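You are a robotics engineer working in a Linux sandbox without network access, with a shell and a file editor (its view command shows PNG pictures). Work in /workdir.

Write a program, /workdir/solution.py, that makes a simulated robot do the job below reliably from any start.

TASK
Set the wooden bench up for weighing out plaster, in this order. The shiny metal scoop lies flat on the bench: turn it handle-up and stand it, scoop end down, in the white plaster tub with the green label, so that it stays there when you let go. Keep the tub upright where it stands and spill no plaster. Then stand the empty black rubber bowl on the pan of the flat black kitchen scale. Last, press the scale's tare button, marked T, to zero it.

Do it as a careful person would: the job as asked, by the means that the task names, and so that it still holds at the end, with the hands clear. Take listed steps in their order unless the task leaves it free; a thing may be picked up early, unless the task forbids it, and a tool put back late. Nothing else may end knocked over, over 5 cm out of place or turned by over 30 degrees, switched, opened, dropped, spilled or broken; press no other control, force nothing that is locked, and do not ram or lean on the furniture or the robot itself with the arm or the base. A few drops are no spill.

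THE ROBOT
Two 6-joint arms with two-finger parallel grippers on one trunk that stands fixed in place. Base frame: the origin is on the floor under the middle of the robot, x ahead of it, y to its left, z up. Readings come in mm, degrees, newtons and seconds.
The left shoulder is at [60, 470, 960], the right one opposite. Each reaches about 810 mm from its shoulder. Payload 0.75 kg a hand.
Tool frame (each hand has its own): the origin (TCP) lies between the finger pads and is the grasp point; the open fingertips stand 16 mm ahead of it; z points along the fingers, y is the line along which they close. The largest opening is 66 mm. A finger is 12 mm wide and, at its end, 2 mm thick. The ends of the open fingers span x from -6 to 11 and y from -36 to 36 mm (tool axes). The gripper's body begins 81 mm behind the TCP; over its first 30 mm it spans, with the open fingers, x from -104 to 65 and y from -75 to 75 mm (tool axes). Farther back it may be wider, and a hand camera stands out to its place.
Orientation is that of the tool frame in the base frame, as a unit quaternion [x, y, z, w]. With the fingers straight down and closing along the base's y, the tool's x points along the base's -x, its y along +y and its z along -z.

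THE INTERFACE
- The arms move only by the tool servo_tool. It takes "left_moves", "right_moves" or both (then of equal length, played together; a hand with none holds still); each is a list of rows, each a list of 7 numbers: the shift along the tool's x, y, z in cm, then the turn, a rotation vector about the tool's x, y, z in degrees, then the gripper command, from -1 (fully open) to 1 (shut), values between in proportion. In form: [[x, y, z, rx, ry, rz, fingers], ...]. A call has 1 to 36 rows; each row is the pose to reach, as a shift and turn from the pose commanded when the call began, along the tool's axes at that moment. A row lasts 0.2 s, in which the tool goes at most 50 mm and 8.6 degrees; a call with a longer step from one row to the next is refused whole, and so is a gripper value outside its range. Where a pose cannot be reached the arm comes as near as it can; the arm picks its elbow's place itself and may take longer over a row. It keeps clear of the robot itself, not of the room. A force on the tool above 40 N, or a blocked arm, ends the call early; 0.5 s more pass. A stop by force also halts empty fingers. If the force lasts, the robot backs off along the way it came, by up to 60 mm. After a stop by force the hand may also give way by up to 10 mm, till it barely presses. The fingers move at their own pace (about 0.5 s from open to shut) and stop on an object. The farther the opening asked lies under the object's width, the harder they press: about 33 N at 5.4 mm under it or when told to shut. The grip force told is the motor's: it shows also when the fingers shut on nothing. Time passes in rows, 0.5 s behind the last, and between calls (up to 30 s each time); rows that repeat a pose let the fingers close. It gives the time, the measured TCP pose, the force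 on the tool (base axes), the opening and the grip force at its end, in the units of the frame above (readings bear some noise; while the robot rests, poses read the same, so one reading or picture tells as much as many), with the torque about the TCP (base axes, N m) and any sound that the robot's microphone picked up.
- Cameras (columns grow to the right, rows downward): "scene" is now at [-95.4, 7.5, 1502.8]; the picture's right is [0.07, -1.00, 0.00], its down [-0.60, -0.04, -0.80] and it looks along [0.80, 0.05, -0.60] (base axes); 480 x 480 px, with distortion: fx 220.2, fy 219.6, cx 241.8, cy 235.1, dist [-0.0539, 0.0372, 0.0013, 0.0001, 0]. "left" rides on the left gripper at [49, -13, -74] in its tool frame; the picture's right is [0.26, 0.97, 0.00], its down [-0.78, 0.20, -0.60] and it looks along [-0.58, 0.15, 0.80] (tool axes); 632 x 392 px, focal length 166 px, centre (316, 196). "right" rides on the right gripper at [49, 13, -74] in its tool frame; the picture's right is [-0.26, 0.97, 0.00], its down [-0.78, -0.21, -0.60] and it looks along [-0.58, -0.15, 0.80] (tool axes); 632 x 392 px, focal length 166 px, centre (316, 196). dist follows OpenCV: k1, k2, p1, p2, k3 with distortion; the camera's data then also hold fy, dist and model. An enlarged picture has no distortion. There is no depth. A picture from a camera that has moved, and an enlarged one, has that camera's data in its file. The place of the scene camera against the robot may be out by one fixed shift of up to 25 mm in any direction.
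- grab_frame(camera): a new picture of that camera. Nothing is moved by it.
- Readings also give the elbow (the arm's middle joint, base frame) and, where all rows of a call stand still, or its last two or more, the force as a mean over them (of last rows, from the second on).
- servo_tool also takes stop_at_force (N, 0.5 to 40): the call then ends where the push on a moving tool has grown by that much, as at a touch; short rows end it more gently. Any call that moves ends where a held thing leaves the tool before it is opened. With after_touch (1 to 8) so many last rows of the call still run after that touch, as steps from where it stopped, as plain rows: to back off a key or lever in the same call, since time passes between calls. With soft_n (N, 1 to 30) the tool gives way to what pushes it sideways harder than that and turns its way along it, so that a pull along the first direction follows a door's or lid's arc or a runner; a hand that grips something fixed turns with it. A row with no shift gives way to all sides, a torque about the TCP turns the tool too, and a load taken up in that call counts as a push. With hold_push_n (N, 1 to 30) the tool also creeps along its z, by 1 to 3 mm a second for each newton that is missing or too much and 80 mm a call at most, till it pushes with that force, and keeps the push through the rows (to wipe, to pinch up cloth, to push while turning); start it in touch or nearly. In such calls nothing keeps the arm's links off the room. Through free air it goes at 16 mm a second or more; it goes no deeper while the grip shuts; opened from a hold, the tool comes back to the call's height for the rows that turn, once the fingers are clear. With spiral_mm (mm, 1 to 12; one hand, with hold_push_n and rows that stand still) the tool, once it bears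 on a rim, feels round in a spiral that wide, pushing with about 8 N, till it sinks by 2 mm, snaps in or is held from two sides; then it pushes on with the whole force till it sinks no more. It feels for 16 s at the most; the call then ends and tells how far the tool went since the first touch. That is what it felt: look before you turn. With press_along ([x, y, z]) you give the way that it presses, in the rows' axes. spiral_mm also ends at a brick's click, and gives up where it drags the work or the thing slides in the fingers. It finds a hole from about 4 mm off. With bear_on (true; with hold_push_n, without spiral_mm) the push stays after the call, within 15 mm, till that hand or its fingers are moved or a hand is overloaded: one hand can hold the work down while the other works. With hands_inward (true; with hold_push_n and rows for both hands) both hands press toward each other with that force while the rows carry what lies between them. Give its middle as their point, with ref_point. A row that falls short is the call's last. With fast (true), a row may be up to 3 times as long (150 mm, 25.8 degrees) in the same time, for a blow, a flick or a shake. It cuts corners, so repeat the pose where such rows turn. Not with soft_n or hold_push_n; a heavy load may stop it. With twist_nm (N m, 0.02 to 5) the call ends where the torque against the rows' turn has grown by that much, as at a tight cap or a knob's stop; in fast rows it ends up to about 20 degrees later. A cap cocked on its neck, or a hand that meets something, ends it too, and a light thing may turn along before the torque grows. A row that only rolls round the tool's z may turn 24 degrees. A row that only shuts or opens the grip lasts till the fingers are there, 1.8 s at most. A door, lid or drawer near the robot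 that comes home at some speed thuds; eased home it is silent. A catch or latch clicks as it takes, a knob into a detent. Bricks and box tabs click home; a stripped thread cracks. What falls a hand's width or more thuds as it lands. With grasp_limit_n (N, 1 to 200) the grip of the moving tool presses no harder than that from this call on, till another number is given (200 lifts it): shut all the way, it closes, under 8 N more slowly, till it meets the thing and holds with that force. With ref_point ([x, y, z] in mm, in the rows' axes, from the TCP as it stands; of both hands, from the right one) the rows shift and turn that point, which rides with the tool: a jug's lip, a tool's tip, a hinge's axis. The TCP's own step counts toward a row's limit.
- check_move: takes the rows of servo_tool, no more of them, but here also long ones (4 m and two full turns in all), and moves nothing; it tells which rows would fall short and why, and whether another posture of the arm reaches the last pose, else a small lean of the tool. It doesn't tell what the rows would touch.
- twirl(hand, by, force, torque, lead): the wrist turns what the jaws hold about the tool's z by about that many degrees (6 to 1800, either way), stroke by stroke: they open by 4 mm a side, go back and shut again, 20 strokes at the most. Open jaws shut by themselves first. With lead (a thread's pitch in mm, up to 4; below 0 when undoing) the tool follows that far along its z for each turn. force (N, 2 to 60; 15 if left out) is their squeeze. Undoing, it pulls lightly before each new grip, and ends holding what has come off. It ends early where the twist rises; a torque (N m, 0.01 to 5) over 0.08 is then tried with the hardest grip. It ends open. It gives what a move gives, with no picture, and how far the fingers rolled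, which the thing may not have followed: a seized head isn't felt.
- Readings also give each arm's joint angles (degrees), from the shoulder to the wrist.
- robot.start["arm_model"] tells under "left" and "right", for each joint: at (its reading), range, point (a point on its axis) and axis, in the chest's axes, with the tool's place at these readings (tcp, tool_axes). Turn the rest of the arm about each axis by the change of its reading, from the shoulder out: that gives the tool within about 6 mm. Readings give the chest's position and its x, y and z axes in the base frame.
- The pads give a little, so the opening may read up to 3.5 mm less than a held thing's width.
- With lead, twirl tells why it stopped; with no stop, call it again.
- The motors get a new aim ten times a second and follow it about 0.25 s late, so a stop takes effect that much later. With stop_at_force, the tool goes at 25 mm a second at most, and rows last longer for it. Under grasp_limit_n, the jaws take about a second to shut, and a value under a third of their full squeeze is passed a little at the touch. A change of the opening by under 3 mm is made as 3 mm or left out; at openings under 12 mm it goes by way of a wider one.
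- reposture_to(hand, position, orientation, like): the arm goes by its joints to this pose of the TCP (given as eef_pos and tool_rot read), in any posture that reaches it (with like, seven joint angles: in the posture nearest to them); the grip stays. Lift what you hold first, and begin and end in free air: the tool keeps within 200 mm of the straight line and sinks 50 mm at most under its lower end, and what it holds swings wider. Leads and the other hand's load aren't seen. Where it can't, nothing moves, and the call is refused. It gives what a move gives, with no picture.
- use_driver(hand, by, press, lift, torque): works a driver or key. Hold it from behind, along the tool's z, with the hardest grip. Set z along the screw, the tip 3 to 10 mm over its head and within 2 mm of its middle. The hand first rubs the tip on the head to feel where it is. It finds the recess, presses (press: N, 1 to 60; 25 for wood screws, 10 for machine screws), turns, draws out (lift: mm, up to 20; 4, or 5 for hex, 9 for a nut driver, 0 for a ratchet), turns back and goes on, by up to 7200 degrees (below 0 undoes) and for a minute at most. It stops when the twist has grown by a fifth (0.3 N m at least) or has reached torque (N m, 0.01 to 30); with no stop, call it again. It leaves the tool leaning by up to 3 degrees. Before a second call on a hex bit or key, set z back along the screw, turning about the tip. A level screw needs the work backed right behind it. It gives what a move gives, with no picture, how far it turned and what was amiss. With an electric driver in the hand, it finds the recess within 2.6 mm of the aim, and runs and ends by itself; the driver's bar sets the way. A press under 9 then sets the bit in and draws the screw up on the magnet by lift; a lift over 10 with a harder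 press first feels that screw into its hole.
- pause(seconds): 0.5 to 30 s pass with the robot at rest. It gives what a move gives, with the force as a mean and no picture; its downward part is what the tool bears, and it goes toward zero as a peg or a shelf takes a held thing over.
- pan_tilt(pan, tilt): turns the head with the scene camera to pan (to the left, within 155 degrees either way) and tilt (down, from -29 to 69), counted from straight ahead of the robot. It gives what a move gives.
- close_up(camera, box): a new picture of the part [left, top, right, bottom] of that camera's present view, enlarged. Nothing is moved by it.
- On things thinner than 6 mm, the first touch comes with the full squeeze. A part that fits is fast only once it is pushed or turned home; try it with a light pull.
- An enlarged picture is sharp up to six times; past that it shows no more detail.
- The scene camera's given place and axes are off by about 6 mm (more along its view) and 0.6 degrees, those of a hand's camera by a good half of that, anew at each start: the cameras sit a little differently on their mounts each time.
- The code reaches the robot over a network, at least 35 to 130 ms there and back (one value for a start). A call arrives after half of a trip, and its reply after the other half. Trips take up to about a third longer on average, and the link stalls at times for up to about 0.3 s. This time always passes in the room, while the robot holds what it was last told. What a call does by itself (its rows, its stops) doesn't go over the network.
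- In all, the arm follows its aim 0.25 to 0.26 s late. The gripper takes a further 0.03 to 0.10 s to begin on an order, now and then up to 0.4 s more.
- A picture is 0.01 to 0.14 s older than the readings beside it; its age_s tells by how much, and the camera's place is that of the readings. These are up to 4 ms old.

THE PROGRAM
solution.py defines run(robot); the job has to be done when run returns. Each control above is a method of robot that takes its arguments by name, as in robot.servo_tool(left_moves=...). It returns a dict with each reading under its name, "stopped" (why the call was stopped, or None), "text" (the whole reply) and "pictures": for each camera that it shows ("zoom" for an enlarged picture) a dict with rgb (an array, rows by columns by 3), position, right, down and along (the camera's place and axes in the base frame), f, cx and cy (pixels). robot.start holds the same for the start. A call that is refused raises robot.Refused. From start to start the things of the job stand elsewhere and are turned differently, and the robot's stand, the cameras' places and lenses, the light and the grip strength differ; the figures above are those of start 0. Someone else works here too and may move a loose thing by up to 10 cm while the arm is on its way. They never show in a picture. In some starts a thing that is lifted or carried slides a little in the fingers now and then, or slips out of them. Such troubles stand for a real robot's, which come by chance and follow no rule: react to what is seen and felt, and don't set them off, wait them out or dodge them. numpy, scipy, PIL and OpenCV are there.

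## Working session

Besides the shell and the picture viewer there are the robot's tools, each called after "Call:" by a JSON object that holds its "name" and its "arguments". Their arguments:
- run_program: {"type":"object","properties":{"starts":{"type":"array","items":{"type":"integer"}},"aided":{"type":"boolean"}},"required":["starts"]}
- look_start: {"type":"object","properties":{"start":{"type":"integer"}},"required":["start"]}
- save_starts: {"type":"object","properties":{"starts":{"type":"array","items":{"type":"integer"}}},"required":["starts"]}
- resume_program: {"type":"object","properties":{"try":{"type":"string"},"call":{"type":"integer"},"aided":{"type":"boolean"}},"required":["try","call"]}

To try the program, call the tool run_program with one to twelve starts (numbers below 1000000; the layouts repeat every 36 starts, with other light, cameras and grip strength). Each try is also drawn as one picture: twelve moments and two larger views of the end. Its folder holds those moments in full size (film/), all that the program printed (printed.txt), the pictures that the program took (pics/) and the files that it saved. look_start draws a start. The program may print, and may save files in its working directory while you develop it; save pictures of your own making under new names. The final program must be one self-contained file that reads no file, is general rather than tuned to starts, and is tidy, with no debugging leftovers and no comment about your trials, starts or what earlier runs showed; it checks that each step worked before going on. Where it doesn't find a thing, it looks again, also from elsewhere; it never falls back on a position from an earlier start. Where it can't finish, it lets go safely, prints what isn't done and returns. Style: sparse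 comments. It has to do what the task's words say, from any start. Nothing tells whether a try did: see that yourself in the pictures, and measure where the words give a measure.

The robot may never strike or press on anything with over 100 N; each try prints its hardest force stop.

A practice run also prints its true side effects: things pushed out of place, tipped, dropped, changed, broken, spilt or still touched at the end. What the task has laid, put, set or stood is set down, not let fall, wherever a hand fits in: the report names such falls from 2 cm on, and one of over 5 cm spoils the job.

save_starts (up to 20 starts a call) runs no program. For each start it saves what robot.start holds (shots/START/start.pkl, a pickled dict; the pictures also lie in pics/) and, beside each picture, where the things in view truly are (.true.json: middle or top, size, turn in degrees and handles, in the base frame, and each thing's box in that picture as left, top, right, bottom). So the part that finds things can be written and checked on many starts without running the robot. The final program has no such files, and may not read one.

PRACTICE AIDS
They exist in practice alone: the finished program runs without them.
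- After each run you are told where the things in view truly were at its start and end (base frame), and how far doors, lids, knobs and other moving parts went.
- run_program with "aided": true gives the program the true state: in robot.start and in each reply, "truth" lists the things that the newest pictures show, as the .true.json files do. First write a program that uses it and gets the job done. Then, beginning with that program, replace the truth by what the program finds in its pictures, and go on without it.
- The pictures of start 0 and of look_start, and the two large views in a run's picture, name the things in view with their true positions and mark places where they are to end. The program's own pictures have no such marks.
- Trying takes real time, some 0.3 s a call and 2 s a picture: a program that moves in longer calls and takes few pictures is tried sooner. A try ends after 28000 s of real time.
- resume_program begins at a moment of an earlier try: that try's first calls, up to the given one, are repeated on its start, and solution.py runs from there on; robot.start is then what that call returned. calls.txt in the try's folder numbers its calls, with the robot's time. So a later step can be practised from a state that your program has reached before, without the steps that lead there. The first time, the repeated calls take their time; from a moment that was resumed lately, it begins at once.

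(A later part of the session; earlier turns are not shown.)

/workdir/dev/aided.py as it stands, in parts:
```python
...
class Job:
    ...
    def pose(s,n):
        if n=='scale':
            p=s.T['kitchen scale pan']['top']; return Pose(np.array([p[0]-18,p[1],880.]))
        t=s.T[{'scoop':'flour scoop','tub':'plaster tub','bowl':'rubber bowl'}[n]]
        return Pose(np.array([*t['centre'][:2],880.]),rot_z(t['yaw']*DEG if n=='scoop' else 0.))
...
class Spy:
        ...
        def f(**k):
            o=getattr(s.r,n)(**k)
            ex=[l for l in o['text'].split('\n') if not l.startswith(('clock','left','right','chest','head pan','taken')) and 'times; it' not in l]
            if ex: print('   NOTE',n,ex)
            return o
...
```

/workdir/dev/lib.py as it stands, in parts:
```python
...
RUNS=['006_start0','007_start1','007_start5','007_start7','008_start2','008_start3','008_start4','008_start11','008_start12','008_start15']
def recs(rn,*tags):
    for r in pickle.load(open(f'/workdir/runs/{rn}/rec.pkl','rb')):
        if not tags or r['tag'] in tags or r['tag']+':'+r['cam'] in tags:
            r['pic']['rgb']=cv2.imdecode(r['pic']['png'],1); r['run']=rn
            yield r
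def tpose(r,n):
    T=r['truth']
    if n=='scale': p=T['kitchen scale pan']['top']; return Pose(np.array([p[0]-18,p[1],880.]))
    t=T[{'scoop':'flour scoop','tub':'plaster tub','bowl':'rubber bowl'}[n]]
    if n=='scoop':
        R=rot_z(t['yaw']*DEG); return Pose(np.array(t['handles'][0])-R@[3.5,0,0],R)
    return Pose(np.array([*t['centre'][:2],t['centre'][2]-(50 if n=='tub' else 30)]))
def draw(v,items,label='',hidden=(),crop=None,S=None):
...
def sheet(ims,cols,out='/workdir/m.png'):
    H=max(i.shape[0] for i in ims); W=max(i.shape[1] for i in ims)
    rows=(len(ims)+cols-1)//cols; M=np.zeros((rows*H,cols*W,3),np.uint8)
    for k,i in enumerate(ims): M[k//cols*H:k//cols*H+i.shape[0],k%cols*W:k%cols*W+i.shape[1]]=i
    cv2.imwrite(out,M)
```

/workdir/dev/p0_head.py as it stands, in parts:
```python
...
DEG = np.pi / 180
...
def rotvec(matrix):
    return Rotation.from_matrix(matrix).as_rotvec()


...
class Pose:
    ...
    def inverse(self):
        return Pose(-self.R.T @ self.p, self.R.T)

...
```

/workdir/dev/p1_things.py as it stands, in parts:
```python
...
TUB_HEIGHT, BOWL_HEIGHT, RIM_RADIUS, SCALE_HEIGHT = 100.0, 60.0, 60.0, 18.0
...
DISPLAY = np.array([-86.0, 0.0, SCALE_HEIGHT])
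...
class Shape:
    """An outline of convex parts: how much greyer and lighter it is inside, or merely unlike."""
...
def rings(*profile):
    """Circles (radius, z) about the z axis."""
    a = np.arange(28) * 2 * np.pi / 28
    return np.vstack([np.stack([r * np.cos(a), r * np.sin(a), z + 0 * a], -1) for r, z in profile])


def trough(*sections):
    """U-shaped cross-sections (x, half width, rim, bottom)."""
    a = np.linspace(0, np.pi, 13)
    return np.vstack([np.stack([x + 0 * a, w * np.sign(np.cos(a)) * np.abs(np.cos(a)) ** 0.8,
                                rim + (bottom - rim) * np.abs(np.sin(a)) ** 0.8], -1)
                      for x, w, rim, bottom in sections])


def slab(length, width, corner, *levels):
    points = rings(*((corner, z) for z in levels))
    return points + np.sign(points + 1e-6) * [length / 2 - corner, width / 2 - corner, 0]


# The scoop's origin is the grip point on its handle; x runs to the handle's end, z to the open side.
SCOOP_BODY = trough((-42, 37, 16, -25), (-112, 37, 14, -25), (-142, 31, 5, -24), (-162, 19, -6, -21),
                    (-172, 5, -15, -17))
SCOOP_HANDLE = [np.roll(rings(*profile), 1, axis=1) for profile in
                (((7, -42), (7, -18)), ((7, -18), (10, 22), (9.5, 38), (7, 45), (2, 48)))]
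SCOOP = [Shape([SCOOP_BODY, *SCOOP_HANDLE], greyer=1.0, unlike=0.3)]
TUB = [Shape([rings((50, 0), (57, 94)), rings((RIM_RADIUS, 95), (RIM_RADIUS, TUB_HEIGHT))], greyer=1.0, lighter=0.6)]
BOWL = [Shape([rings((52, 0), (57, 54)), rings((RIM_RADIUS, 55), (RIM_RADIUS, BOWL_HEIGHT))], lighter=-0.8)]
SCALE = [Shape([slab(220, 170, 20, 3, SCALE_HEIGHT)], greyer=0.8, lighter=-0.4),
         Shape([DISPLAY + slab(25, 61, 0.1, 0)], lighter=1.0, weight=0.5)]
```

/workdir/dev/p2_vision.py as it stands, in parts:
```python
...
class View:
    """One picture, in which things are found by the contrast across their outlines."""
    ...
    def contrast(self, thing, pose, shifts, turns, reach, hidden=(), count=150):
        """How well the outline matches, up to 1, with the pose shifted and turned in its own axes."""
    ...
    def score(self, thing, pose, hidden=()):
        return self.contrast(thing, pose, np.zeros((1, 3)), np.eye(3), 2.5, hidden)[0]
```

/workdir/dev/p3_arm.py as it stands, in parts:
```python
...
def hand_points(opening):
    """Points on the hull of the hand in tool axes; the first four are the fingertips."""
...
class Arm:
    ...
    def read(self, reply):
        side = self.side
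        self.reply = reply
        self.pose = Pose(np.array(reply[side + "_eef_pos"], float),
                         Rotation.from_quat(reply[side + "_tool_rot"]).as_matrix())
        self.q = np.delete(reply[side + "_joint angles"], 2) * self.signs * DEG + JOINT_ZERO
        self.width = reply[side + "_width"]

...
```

View /workdir/m_scoop.png

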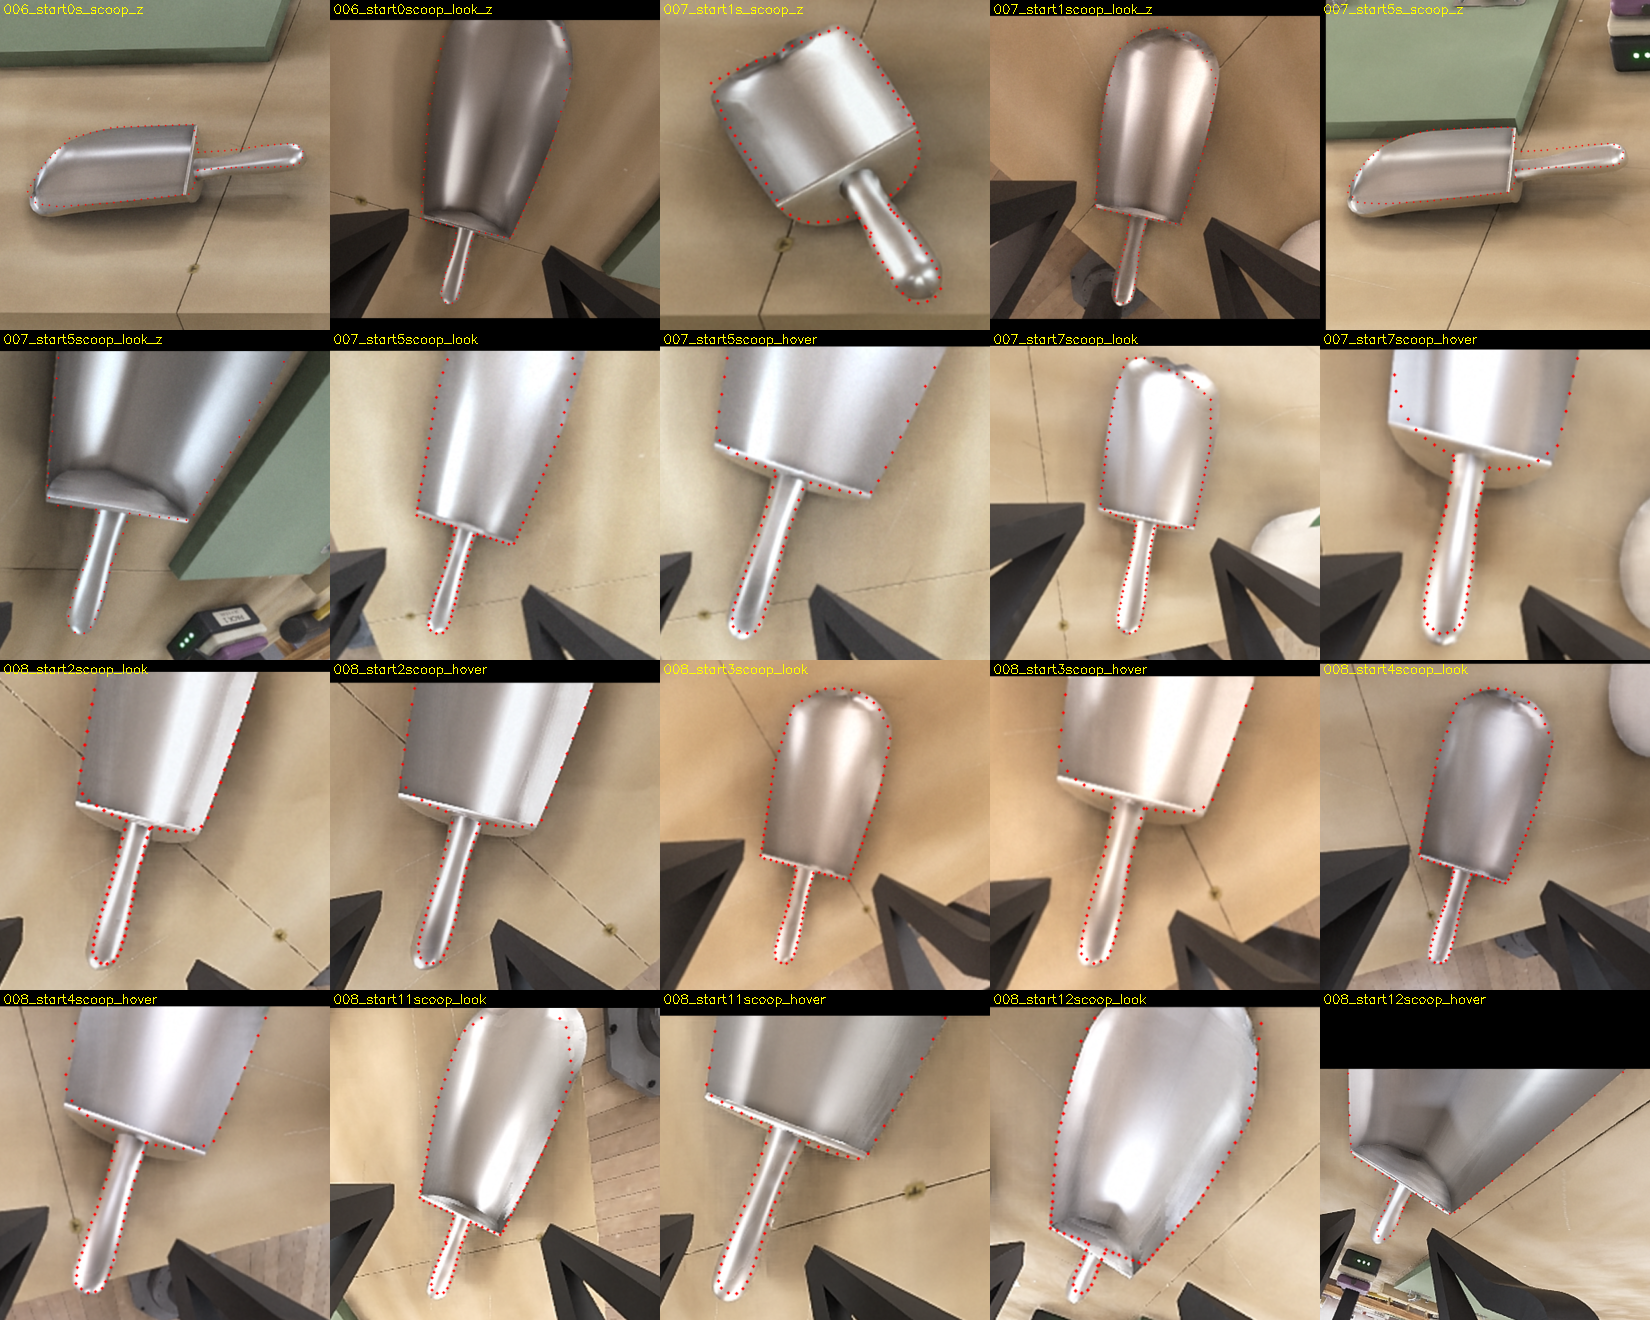

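```bash
cd /workdir/dev; cat >> lib.py <<'E'
def fing(pose,w):
    hp=hand_points(w)[:12]; return [pose(np.vstack([f,f*[1,0,1]+[0,np.sign(f[0,1])*w/2,0]])) for f in (hp[0::2],hp[1::2])]
def tool(r,side): a=r['arms'][side]; return Pose(a[0],a[1]),a[2]
def descend(tot,x,steps):
    best=tot(x)
    for step in steps:
        for i in range(len(x)):
            for sg in (1,-1):
                ok=False
                while True:
                    y=x.copy(); y[i]+=sg*step; t=tot(y)
                    if t>best+1e-4: x,best,ok=y,t,True
                    else: break
                if ok: break
    return x,best
E
cat > t3.py <<'E'
exec(open('/workdir/dev/lib.py').read())
def make(x):
    st=[(x[0],x[1],x[2]),(-75,x[3],x[4]),(-110,x[5],x[6]),(-135,x[7],x[8]),(-155,x[9],x[10]),(-166,x[11],x[12]),(x[13],3,x[14])]
    rim=np.array([(a,s*w,z) for a,w,z in st for s in(1,-1)])
    h=[np.roll(rings(*p),1,axis=1) for p in (((x[15],x[0]),(x[16],x[17])),((x[16],x[17]),(x[18],15),(x[19],35),(x[20],44),(2,x[21])))]
    return [Shape([rim,*h],greyer=0.8,unlike=0.4)]
x=np.array([-42,35,13,36,14,36,13,33,7,25,-3,14,-11,-172,-15,7,7,-15,9,9.5,7.5,49.])
data=[]
for rn in RUNS:
    for r in recs(rn,'s_scoop_z','scoop_look_z','scoop_look','scoop_hover'):
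        v=View(r['pic']); hand=r['cam']!='scene'; hid=fing(*tool(r,'left')) if hand else []
        data.append([v,tpose(r,'scoop'),[20,20,5 if hand else 1,6,3 if hand else 1,6],hid,None,r])
for it in range(5):
    th=make(x)
    for d in data: d[4],s=d[0].fit(th,d[1],d[2],d[3])
    def tot(x):
        th=make(x); return np.mean([d[0].contrast(th,d[4],np.zeros((1,3)),np.eye(3),1.5,d[3],200)[0] for d in data])
    x,best=descend(tot,x,(2,.7) if it<3 else (.7,.3)); print(round(best,3),x,flush=True)
th=make(x)
for d in data:
    if d[5]['cam']=='left': print(d[5]['run'],d[5]['tag'],d[1].inverse()(d[4].p),rotvec(d[1].R.T@d[4].R)/DEG,round(d[0].score(th,d[4],d[3]),2),d[5]['truth']['flour scoop']['tilt'])
sheet([draw(d[0],[(th,d[4],(0,0,255))],d[5]['run']+d[5]['tag'],d[3],crop=1.2,S=330) for d in data[::2][:20]],5)
E
export OMP_NUM_THREADS=1 OPENBLAS_NUM_THREADS=1; python3 t3.py
```

```text
0.569 [ -42.    35.    12.3   34.    14.    36.    14.3   34.3    7.7   26.3   -2.3   14.   -11.  -170.   -15.7    7.     7.   -17.     9.     9.5    7.5   47. ]
0.579 [ -42.    35.    11.6   34.    14.    36.    14.3   34.3    7.7   27.6   -2.3   14.   -11.  -170.   -15.7    7.     7.   -16.3    9.     9.5    7.5   46.3]
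0.583 [ -42.    35.    11.6   34.    14.    36.    14.3   35.     7.7   27.6   -2.3   14.   -11.  -170.   -15.7    7.     7.   -10.3    9.     9.5    7.5   46.3]
0.583 [ -42.    35.    11.6   34.    14.    36.    14.3   35.     7.7   28.3   -1.6   14.   -11.  -170.   -15.7    7.     7.   -10.3    9.     9.5    7.5   46.3]
0.584 [ -42.    35.    11.6   34.    14.    36.    14.3   35.     8.    28.3   -1.6   14.   -11.  -170.3  -15.7    7.     7.   -10.3    9.     9.5    7.5   45.6]
006_start0 scoop_look [-3.1  0.1  5.2] [1.9 0.4 0.3] 0.64 0
006_start0 scoop_look_z [-3.1  0.2  5.9] [3.6 0.4 0.3] 0.69 0
006_start0 scoop_hover [0.9 0.9 3.6] [-0.1  0.2  0.1] 0.72 0
007_start1 scoop_look [-0.1  2.2  1.3] [8.1 0.1 2.3] 0.6 0
007_start1 scoop_look_z [-0.2  2.4  0.9] [7.4 0.1 2.4] 0.6 0
007_start1 scoop_hover [ 1.1 -1.5 -0.4] [ 3.1 -0.4  3.4] 0.66 0
007_start5 scoop_look [ 2.3 -4.   3.6] [13.7  1.  -1. ] 0.68 0
007_start5 scoop_look_z [ 3.  -3.2  2.8] [14.   0.6 -1.2] 0.72 0
007_start5 scoop_hover [ 3.8 -5.5  2.7] [13.4  0.7 -1.2] 0.68 0
007_start5 scoop_look [0.8 2.3 4.5] [ 1.6  2.3 -2.1] 0.59 0
007_start5 scoop_look_z [0.6 2.5 4.2] [ 2.3  2.8 -2.1] 0.61 0
007_start5 scoop_hover [4.9 3.3 5.1] [ 3.   2.3 -2.4] 0.68 0
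007_start7 scoop_look [-5.  -7.6 14.2] [4.  1.5 2.8] 0.54 0
007_start7 scoop_look_z [-5.4 -7.2 12.5] [4.2 1.7 3.2] 0.6 0
007_start7 scoop_hover [ -3.2 -12.4  13. ] [9.5 0.7 3.1] 0.7 0
008_start2 scoop_look [ 3.1  3.6 -0.4] [ 2.3  0.3 -1.2] 0.65 0
008_start2 scoop_look_z [ 4.6  4.1 -0.9] [ 4.8  0.5 -1. ] 0.71 0
008_start2 scoop_hover [3.8 1.9 0. ] [ 3.1 -0.  -1. ] 0.66 0
008_start3 scoop_look [-2.7  2.8 -0.1] [ 8.8  1.2 -0.1] 0.65 0
008_start3 scoop_look_z [-2.9  2.9 -0.5] [ 8.9  1.3 -0.2] 0.71 0
008_start3 scoop_hover [-0.7  2.2 -1.6] [2.5 0.5 0.4] 0.69 0
008_start4 scoop_look [-1.5 -3.9  3.4] [ 3.6  1.4 -3.1] 0.6 0
008_start4 scoop_look_z [-1.4 -3.7  3.9] [ 4.4  1.3 -3. ] 0.64 0
008_start4 scoop_hover [1.9 1.9 2.7] [ 2.1  1.  -2.8] 0.66 0
008_start11 scoop_look [-4.  -7.4  1.5] [ 2.2  0.8 -5.1] 0.63 0
008_start11 scoop_look_z [-3.6 -7.   1.1] [ 1.4  0.5 -4.8] 0.65 0
008_start11 scoop_hover [-3.5 -1.7  3.4] [ 1.6 -1.6 -4.8] 0.65 0
008_start12 scoop_look [-0.3 -3.3  1.8] [ 1.5 -0.7 -3.4] 0.59 0
008_start12 scoop_look_z [-0.1 -2.4  2. ] [ 1.7 -0.7 -3.1] 0.65 0
008_start12 scoop_hover [ 5.5 -0.7 -1.2] [13.9 -0.1 -2. ] 0.64 0
008_start12 scoop_look [ 7.7 -2.6 -2.3] [-10.5  -2.8  -1.5] 0.63 21
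008_start12 scoop_look_z [ 8.  -2.4 -2.8] [-10.7  -2.6  -1.4] 0.68 21
008_start12 scoop_hover [ 6.8  3.1 -7.8] [-12.9  -1.   -0.6] 0.61 21
008_start15 scoop_look [-7.8  3.8 -3.2] [ 6.7 -0.9  0.8] 0.68 0
008_start15 scoop_look_z [-7.7  4.3 -3.2] [ 6.9 -1.   0.9] 0.75 0
008_start15 scoop_hover [-0.3  4.6 -2.6] [ 6.6 -1.5  0.5] 0.71 0
008_start15 scoop_look [-2.7 -5.3  1. ] [-7.9  4.4  0.4] 0.68 21
008_start15 scoop_look_z [-2.7 -5.1  1.3] [-8.9  4.3  0.4] 0.71 21
008_start15 scoop_hover [ 1.1 -4.7  1.7] [-2.1  0.8  0.2] 0.63 21
```

View /workdir/m.png

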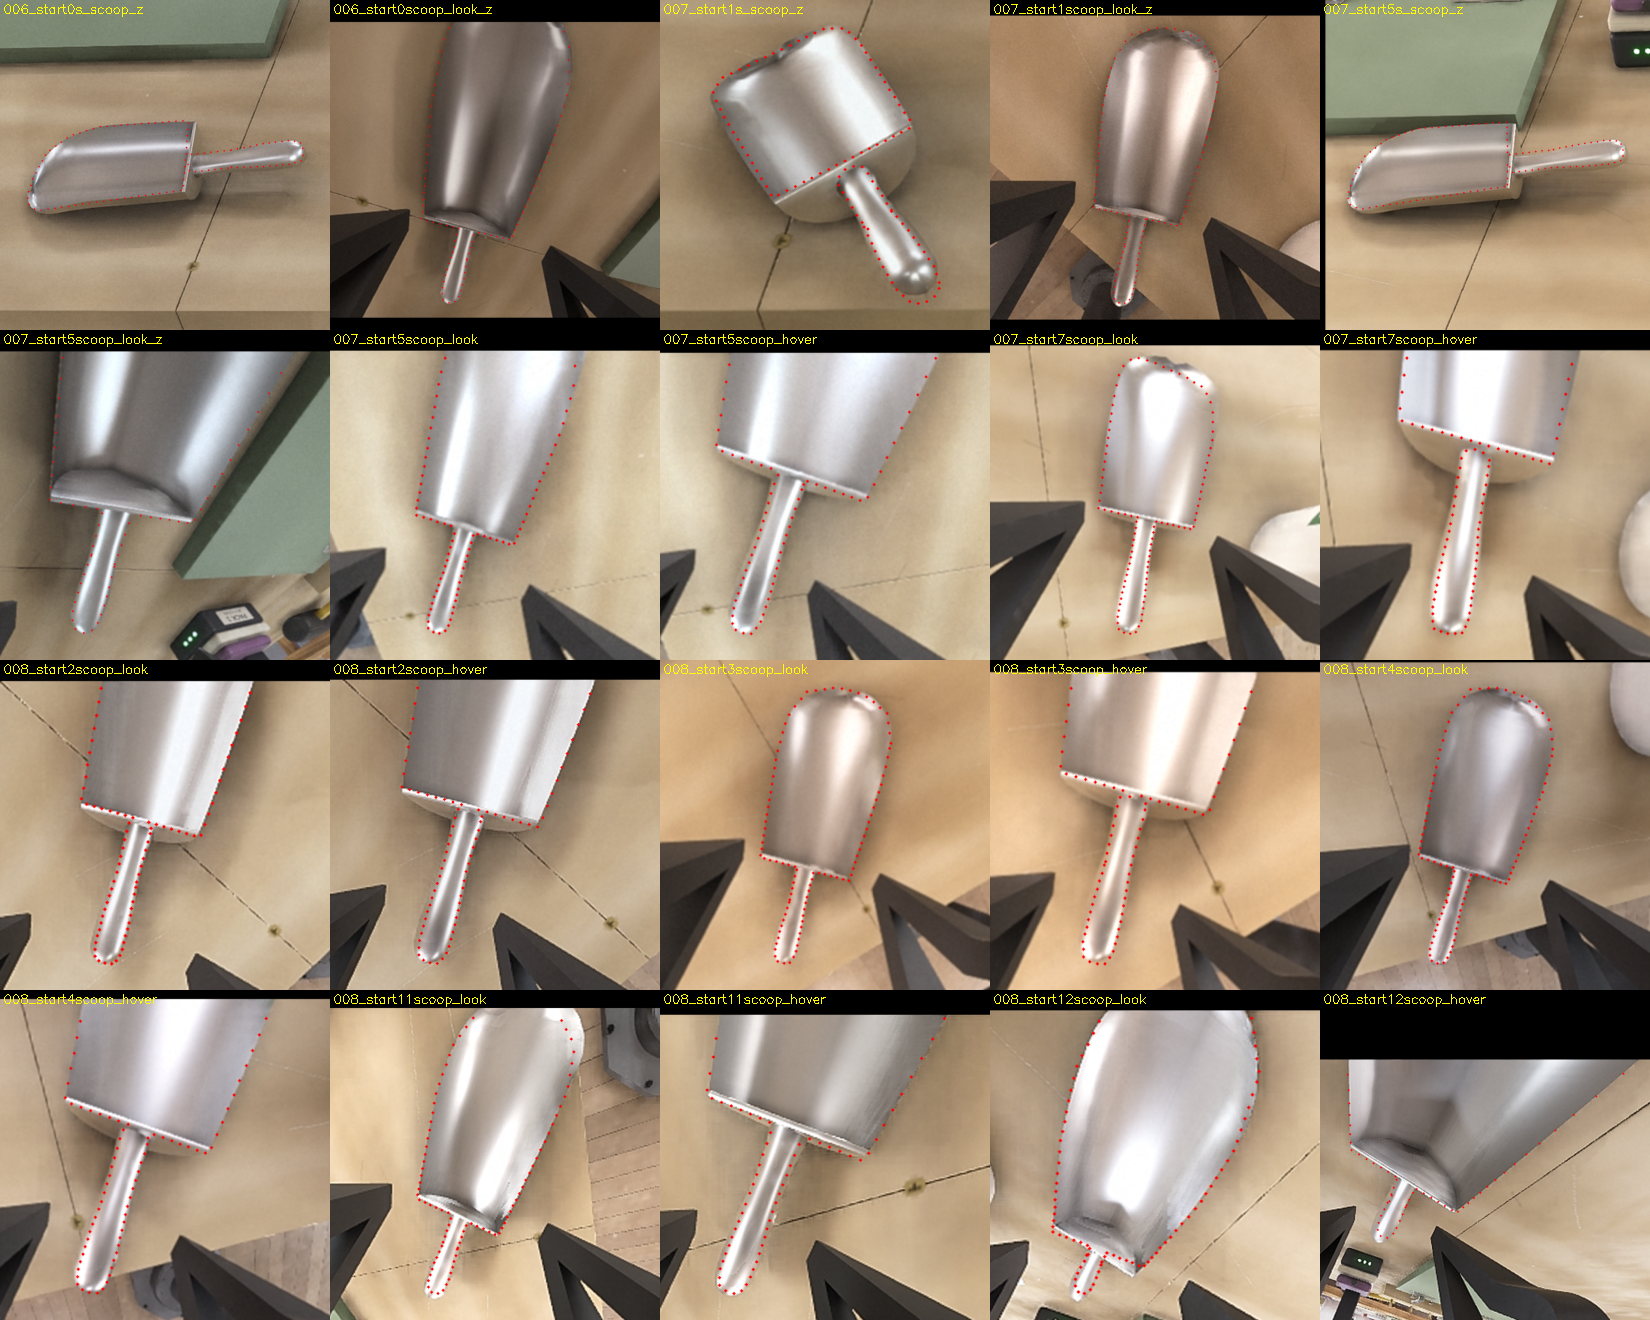

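```bash
cd /workdir/dev; python3 - <<'E'
s=open('p1_things.py').read()
a=s.index('def trough'); b=s.index('def slab')
s=s[:a]+'''def trough(sections, steps):
    """Points round U-shaped cross-sections (x, half width, rim, bottom), from rim to rim."""
    a = np.linspace(0, np.pi, steps)
    return np.vstack([np.stack([x + 0 * a, w * np.sign(np.cos(a)) * np.abs(np.cos(a)) ** 0.85,
                                rim + (bottom - rim) * np.abs(np.sin(a)) ** 0.85], -1)
                      for x, w, rim, bottom in sections])


'''+s[b:]
a=s.index("# The scoop's origin")
s=s[:a]+'''# The scoop's origin is the grip point on its handle; x runs to the handle's end, z to the open side.
SCOOP_SECTIONS = ((-42, 35, 12, -21), (-110, 36, 14, -24), (-135, 35, 8, -25), (-155, 28, -2, -24),
                  (-166, 14, -11, -21), (-171, 3, -16, -18))
SCOOP_HANDLE = [np.roll(rings(*profile), 1, axis=1) for profile in
                (((7, -42), (7, -12)), ((7, -12), (9, 15), (9.5, 35), (7.5, 44), (2, 47)))]
SCOOP = [Shape([trough(SCOOP_SECTIONS, 13), *SCOOP_HANDLE], greyer=0.8, unlike=0.5)]
# Its outer walls mirror the bench, so with the open side up only the rim shows well.
SCOOP_OPEN = [Shape([trough(SCOOP_SECTIONS, 2), *SCOOP_HANDLE], greyer=0.8, unlike=0.4)]
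TUB = [Shape([rings((54.5, 0), (60.5, 96)), rings((63.5, 96.5), (63.5, 101))], greyer=1.0, lighter=0.6)]
BOWL = [Shape([rings((55, 0), (59.5, 55)), rings((63, 56), (63, 60.5))], lighter=-0.8)]
SCALE = [Shape([slab(219, 170, 20, 10, SCALE_HEIGHT)], greyer=0.8, lighter=-0.4),
         Shape([DISPLAY + slab(24.5, 60.5, 0.1, 0)], lighter=1.0, weight=0.5)]


'''
open('p1_things.py','w').write(s)
E
cat > t4.py <<'E'
exec(open('/workdir/dev/lib.py').read())
def make(x,w):
    st=[(x[0],x[1],x[2],x[3]),(-15,x[4],x[5],x[6]),(-45,x[7],x[8],x[9])]
    return [Shape([np.array([(a,s*(w/2+o),z) for z,lo,hi,t in st for a in(lo,hi) for o in(0,t)]) for s in(1,-1)],lighter=-0.8)]
x=np.array([16,-3,3,2,-10,10,16,-17,17,32.])
data=[]
for rn in RUNS:
    r=next(recs(rn,'s_tub_z')); t=tpose(r,'tub'); p,s=View(r['pic']).fit(TUB,t,[20,20,0,0,0,0]); d=t.p-p.p
    for r in recs(rn,'near_z:scene','over_z:scene','down_z'):
        T,w=tool(r,'left')
        if rn=='007_start7' and r['tag']=='down_z': continue
        data.append([View(r['pic'],d),T,w,None,r])
for it in range(4):
    for d in data: d[3],s=d[0].fit(make(x,d[2]),d[1],[6,6,6,2,2,2])
    tot=lambda x: np.mean([d[0].contrast(make(x,d[2]),d[3],np.zeros((1,3)),np.eye(3),1.5,(),150)[0] for d in data])
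    x,best=descend(tot,x,(2,.7)); print(round(best,3),x,flush=True)
sheet([draw(d[0],[(make(x,d[2]),d[3],(0,0,255))],d[4]['run']+d[4]['tag'],crop=1.7,S=330) for d in data[:20]],5)
E
export OMP_NUM_THREADS=1 OPENBLAS_NUM_THREADS=1; python3 t4.py
```

```text
0.401 [ 16.   -3.    3.7   1.3 -10.   10.   16.  -17.   17.   31.3]
0.405 [ 16.   -3.    4.4   0.6 -10.   10.   16.  -17.   17.   30.6]
0.405 [ 15.3  -2.3   5.1  -2.8 -10.   10.7  16.  -17.7  16.3  29.9]
0.425 [ 13.3  -0.9   7.1  -6.8 -10.7   8.7  14.6 -17.7  16.3  29.2]
```

View /workdir/m.png

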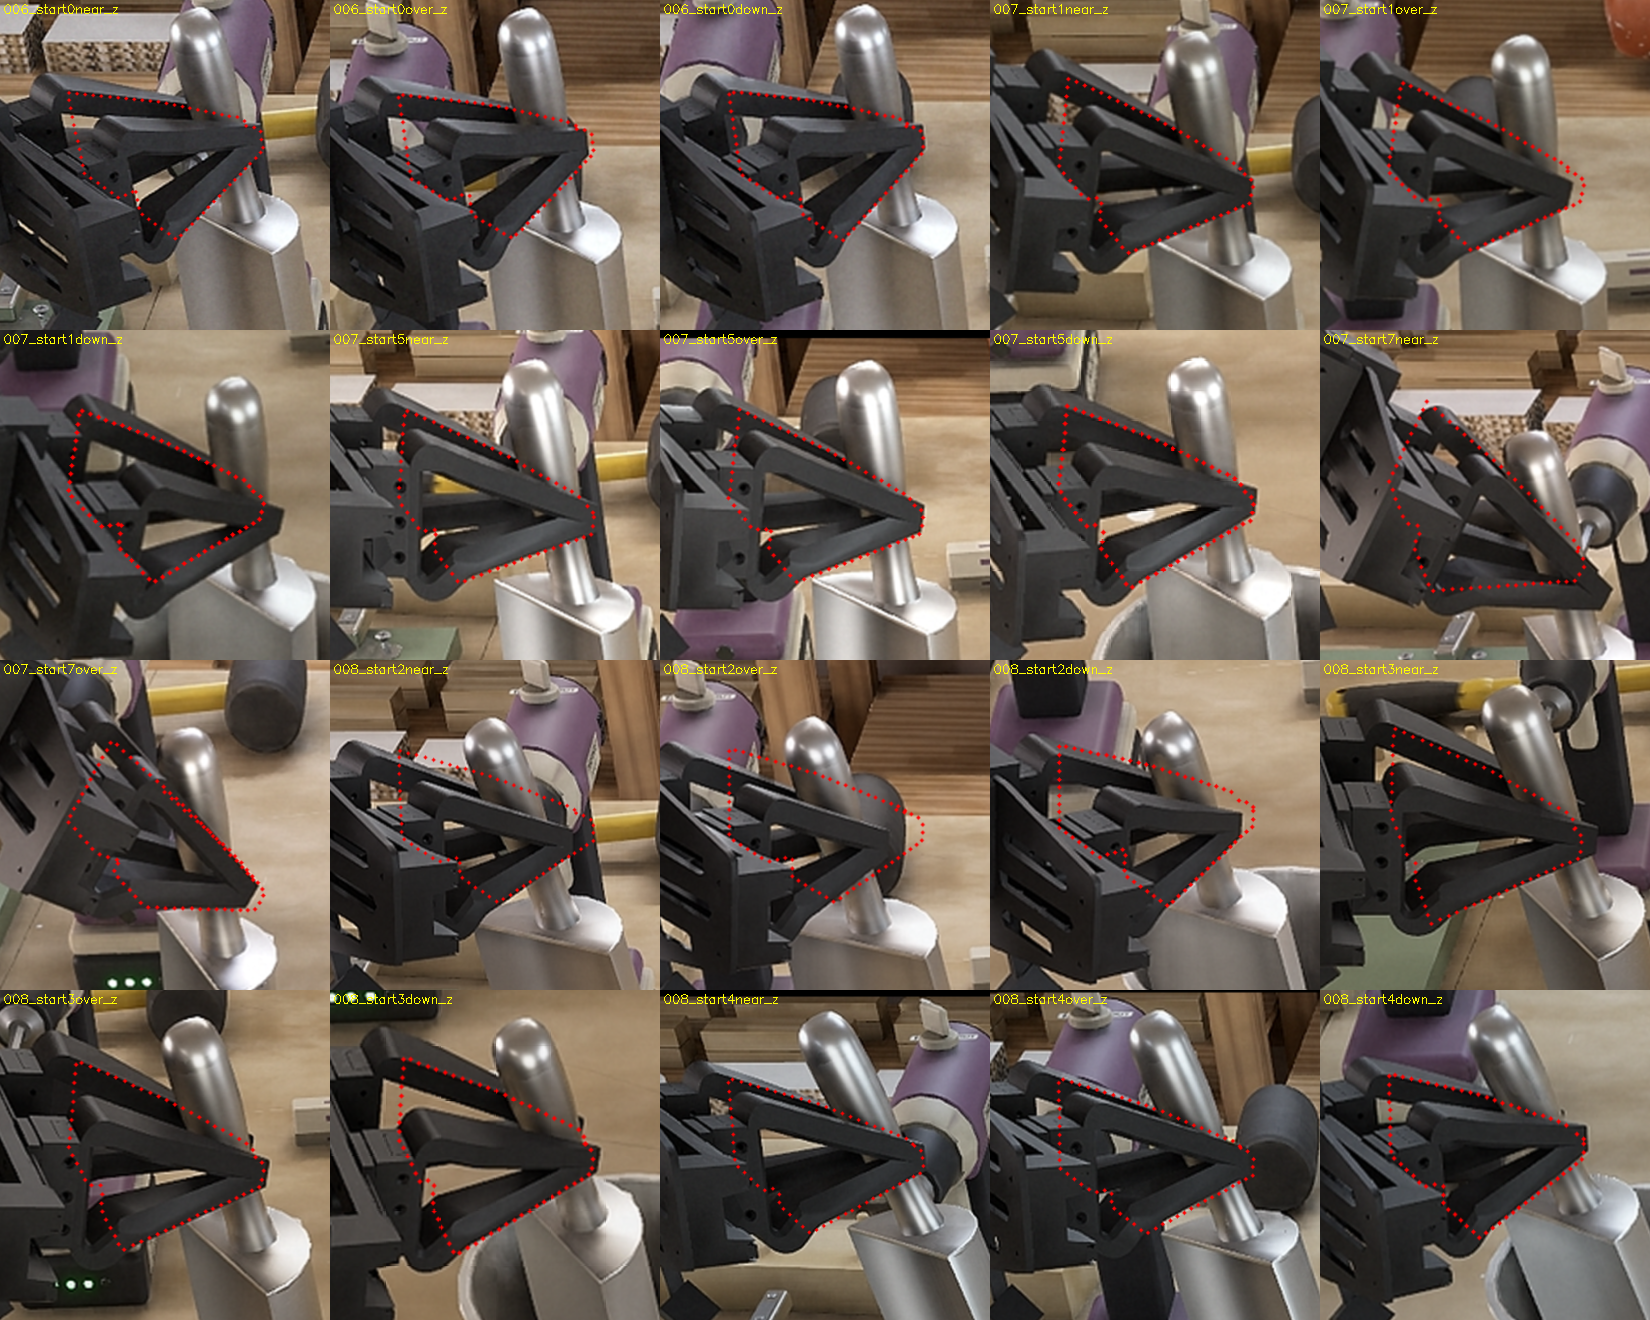

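```bash
cd /workdir/dev; cat > t5.py <<'E'
exec(open('/workdir/dev/lib.py').read())
ims=[]
EDGY=[Shape(SCOOP_OPEN[0].parts,greyer=0.5,unlike=0.8)]
def desc(h): 
    g=h.inverse(); return f"{g.p} piv {np.arctan2(-g.R[0,2],-g.R[2,2])/DEG:.1f} roll {np.arcsin(g.R[2,1])/DEG:.1f} yaw {np.arcsin(g.R[0,1])/DEG:.1f}"
out={}
for rn in RUNS:
    print(rn)
    for r in recs(rn,'scoop_hover','scoop_at','scoop_lift:left','near:left','over:left','down:left'):
        v=View(r['pic']); T,w=tool(r,'left'); hid=fing(T,w)
        if r['tag']=='scoop_hover':
            p,s=v.fit(SCOOP_OPEN,tpose(r,'scoop'),[20,20,5,8,3,6],hid); continue
        if r['tag']=='scoop_at':
            held=T.inverse()@p; print('   expected',desc(held)); held=Pose(held.p*[1,0,1],held.R); continue
        if r['tag']=='scoop_lift': p,s=v.fit(SCOOP_OPEN,T@held,[5,3,4,6,8,3],hid)
        else: p,s=v.fit(EDGY,T@held,[6,1,2,3,8,1],hid)
        held=T.inverse()@p; print('  ',r['tag'],desc(held),round(s,2),'w',w); out[rn,r['tag']]=(held.p,held.R)
        if r['tag'] in('scoop_lift','over'): ims.append(draw(v,[(SCOOP_OPEN,p,(0,0,255))],rn+r['tag'],hid,crop=1.2,S=280))
pickle.dump(out,open('/tmp/held.pkl','wb'))
sheet(ims,6)
E
export OMP_NUM_THREADS=1 OPENBLAS_NUM_THREADS=1; python3 t5.py
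```

```text
006_start0
   expected [-2.1 -1.  -0.8] piv -0.4 roll 5.5 yaw 0.1
   scoop_lift [-2.3 -1.2 -1.1] piv 1.5 roll 3.3 yaw -0.3 0.6 w 17.4
   near [-18.9  -2.   -1.2] piv 1.3 roll 3.2 yaw -0.8 0.46 w 17.4
   over [-22.1  -2.3  -1.5] piv 1.0 roll 3.9 yaw -1.0 0.35 w 17.4
   down [-25.2  -2.2  -0.6] piv 1.6 roll 4.5 yaw -0.6 0.39 w 17.4
007_start1
   expected [-0.8  0.6  4.8] piv 16.0 roll -5.7 yaw 3.2
   scoop_lift [1.  1.2 4. ] piv 16.1 roll -8.9 yaw 2.6 0.61 w 17.1
   near [ 1.  -0.7  4. ] piv 15.7 roll -8.8 yaw 2.5 0.5 w 17.1
   over [ 0.5 -0.8  4.4] piv 14.8 roll -8.8 yaw 2.7 0.55 w 17.1
   down [-13.2  -0.4  -6.3] piv -19.1 roll -5.3 yaw 7.7 0.44 w 16.8
007_start5
   expected [-7.2  0.8  0.2] piv -21.4 roll 21.7 yaw -1.3
   scoop_lift [-8.1  1.2  1.3] piv -20.4 roll 20.6 yaw -0.7 0.57 w 17.6
   expected [-3.  -5.4  0.1] piv 12.9 roll -5.0 yaw -2.2
   scoop_lift [-5.5  1.3  0.2] piv 13.8 roll -6.5 yaw -1.3 0.54 w 17.2
   near [-1.3  1.  -0.1] piv 13.7 roll -6.3 yaw -1.2 0.5 w 17.2
   over [-2.9  0.8 -0. ] piv 13.2 roll -6.3 yaw -0.7 0.51 w 17.2
   down [-3.6 -1.2 -0. ] piv 10.3 roll -7.6 yaw -0.1 0.49 w 17.2
007_start7
   expected [  4.7   8.7 -10. ] piv 34.8 roll 0.9 yaw 3.1
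   scoop_lift [-0.4  3.4 -7.6] piv 33.1 roll 2.9 yaw 0.8 0.58 w 16.1
   near [ 0.2  3.4 -6.7] piv 34.9 roll 2.3 yaw 0.8 0.54 w 15.4
   over [-2.2  3.4 -6.7] piv 34.5 roll 1.7 yaw 0.8 0.5 w 15.4
   down [-2.7  3.6 -6.5] piv 33.2 roll 1.5 yaw 0.9 0.55 w 15.4
008_start2
   expected [-0.8 -3.2  2.9] piv 19.7 roll -9.6 yaw -1.3
   scoop_lift [-0.9 -1.4  2.1] piv 18.1 roll -10.9 yaw 0.1 0.68 w 17.5
   near [ 2.  -1.4  2.1] piv 19.1 roll -10.1 yaw 0.8 0.53 w 17.5
   over [-1.2 -1.9  2.4] piv 19.5 roll -9.1 yaw 1.0 0.52 w 17.5
   down [-1.4 -2.6  1.5] piv 14.3 roll -9.2 yaw 1.7 0.53 w 17.5
008_start3
   expected [ 0.6 -3.6  4.7] piv 19.8 roll -3.9 yaw 0.2
   scoop_lift [-0.5 -1.8  4.9] piv 19.8 roll -5.4 yaw 1.0 0.57 w 16.8
   near [ 1.5 -1.2  4.3] piv 20.0 roll -5.7 yaw 1.6 0.61 w 16.8
   over [-0.5 -1.2  4.1] piv 19.6 roll -6.4 yaw 2.0 0.6 w 16.8
   down [-0.3 -0.6  3.4] piv 12.5 roll -6.5 yaw 3.4 0.47 w 16.8
008_start4
   expected [ 0.2 -4.6  0.3] piv 19.1 roll -3.7 yaw -3.0
   scoop_lift [-0.4 -1.5 -0.2] piv 18.4 roll -6.4 yaw 0.3 0.54 w 17.3
   near [-4.4 -1.2  0.8] piv 25.1 roll -6.4 yaw 0.8 0.59 w 16.3
   over [-3.4 -1.1  0.7] piv 25.4 roll -6.3 yaw 1.0 0.55 w 16.3
   down [-3.1 -0.8  1.4] piv 27.0 roll -6.2 yaw 2.0 0.51 w 16.3
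008_start11
   expected [ 4.3  1.  -0.4] piv 5.5 roll -17.1 yaw -4.7
   scoop_lift [ 4.9  0.4 -3.6] piv 6.0 roll -15.9 yaw -0.9 0.6 w 16.8
   near [ 9.1  0.8 -4.3] piv 5.0 roll -16.0 yaw -0.4 0.65 w 16.8
   over [ 5.4  0.8 -4.8] piv 5.4 roll -16.4 yaw -0.5 0.61 w 16.8
   down [ 4.9  0.7 -5.9] piv 5.9 roll -16.5 yaw -0.8 0.61 w 16.8
008_start12
   expected [-6.  -1.6  2.7] piv -31.6 roll -19.0 yaw -2.0
   scoop_lift [-5.4  0.2  3.5] piv -10.4 roll -19.8 yaw -1.1 0.66 w 18.0
   expected [-6.9 -8.8 10.3] piv 21.1 roll 13.2 yaw -0.3
   scoop_lift [-3.8 -5.5 13.9] piv 36.6 roll 13.3 yaw 1.2 0.5 w 17.8
   near [-0.4 -5.5 15.4] piv 52.0 roll 11.9 yaw 4.7 0.5 w 17.5
   over [-1.9 -5.4 17. ] piv 51.4 roll 11.6 yaw 4.9 0.48 w 17.5
   down [-3.7 -5.9 18.1] piv 52.7 roll 12.3 yaw 5.0 0.41 w 17.5
008_start15
   expected [-2.3 -5.8  4.6] piv -38.9 roll -12.3 yaw 0.2
   scoop_lift [-1.6  2.1  4.8] piv -22.0 roll -10.2 yaw -1.1 0.7 w 19.2
   expected [0.6 2.2 2.6] piv 19.0 roll -2.3 yaw 0.5
   scoop_lift [-5.   1.5  1.5] piv 20.3 roll -1.0 yaw 0.9 0.67 w 15.8
   near [-1.   1.4  0.1] piv 19.0 roll -1.5 yaw 0.9 0.47 w 15.8
   over [-2.8  1.4  0.2] piv 19.7 roll -1.5 yaw 0.8 0.45 w 15.8
   down [-4.4 -1.  -0.5] piv 12.0 roll -2.0 yaw 1.4 0.5 w 15.8
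```

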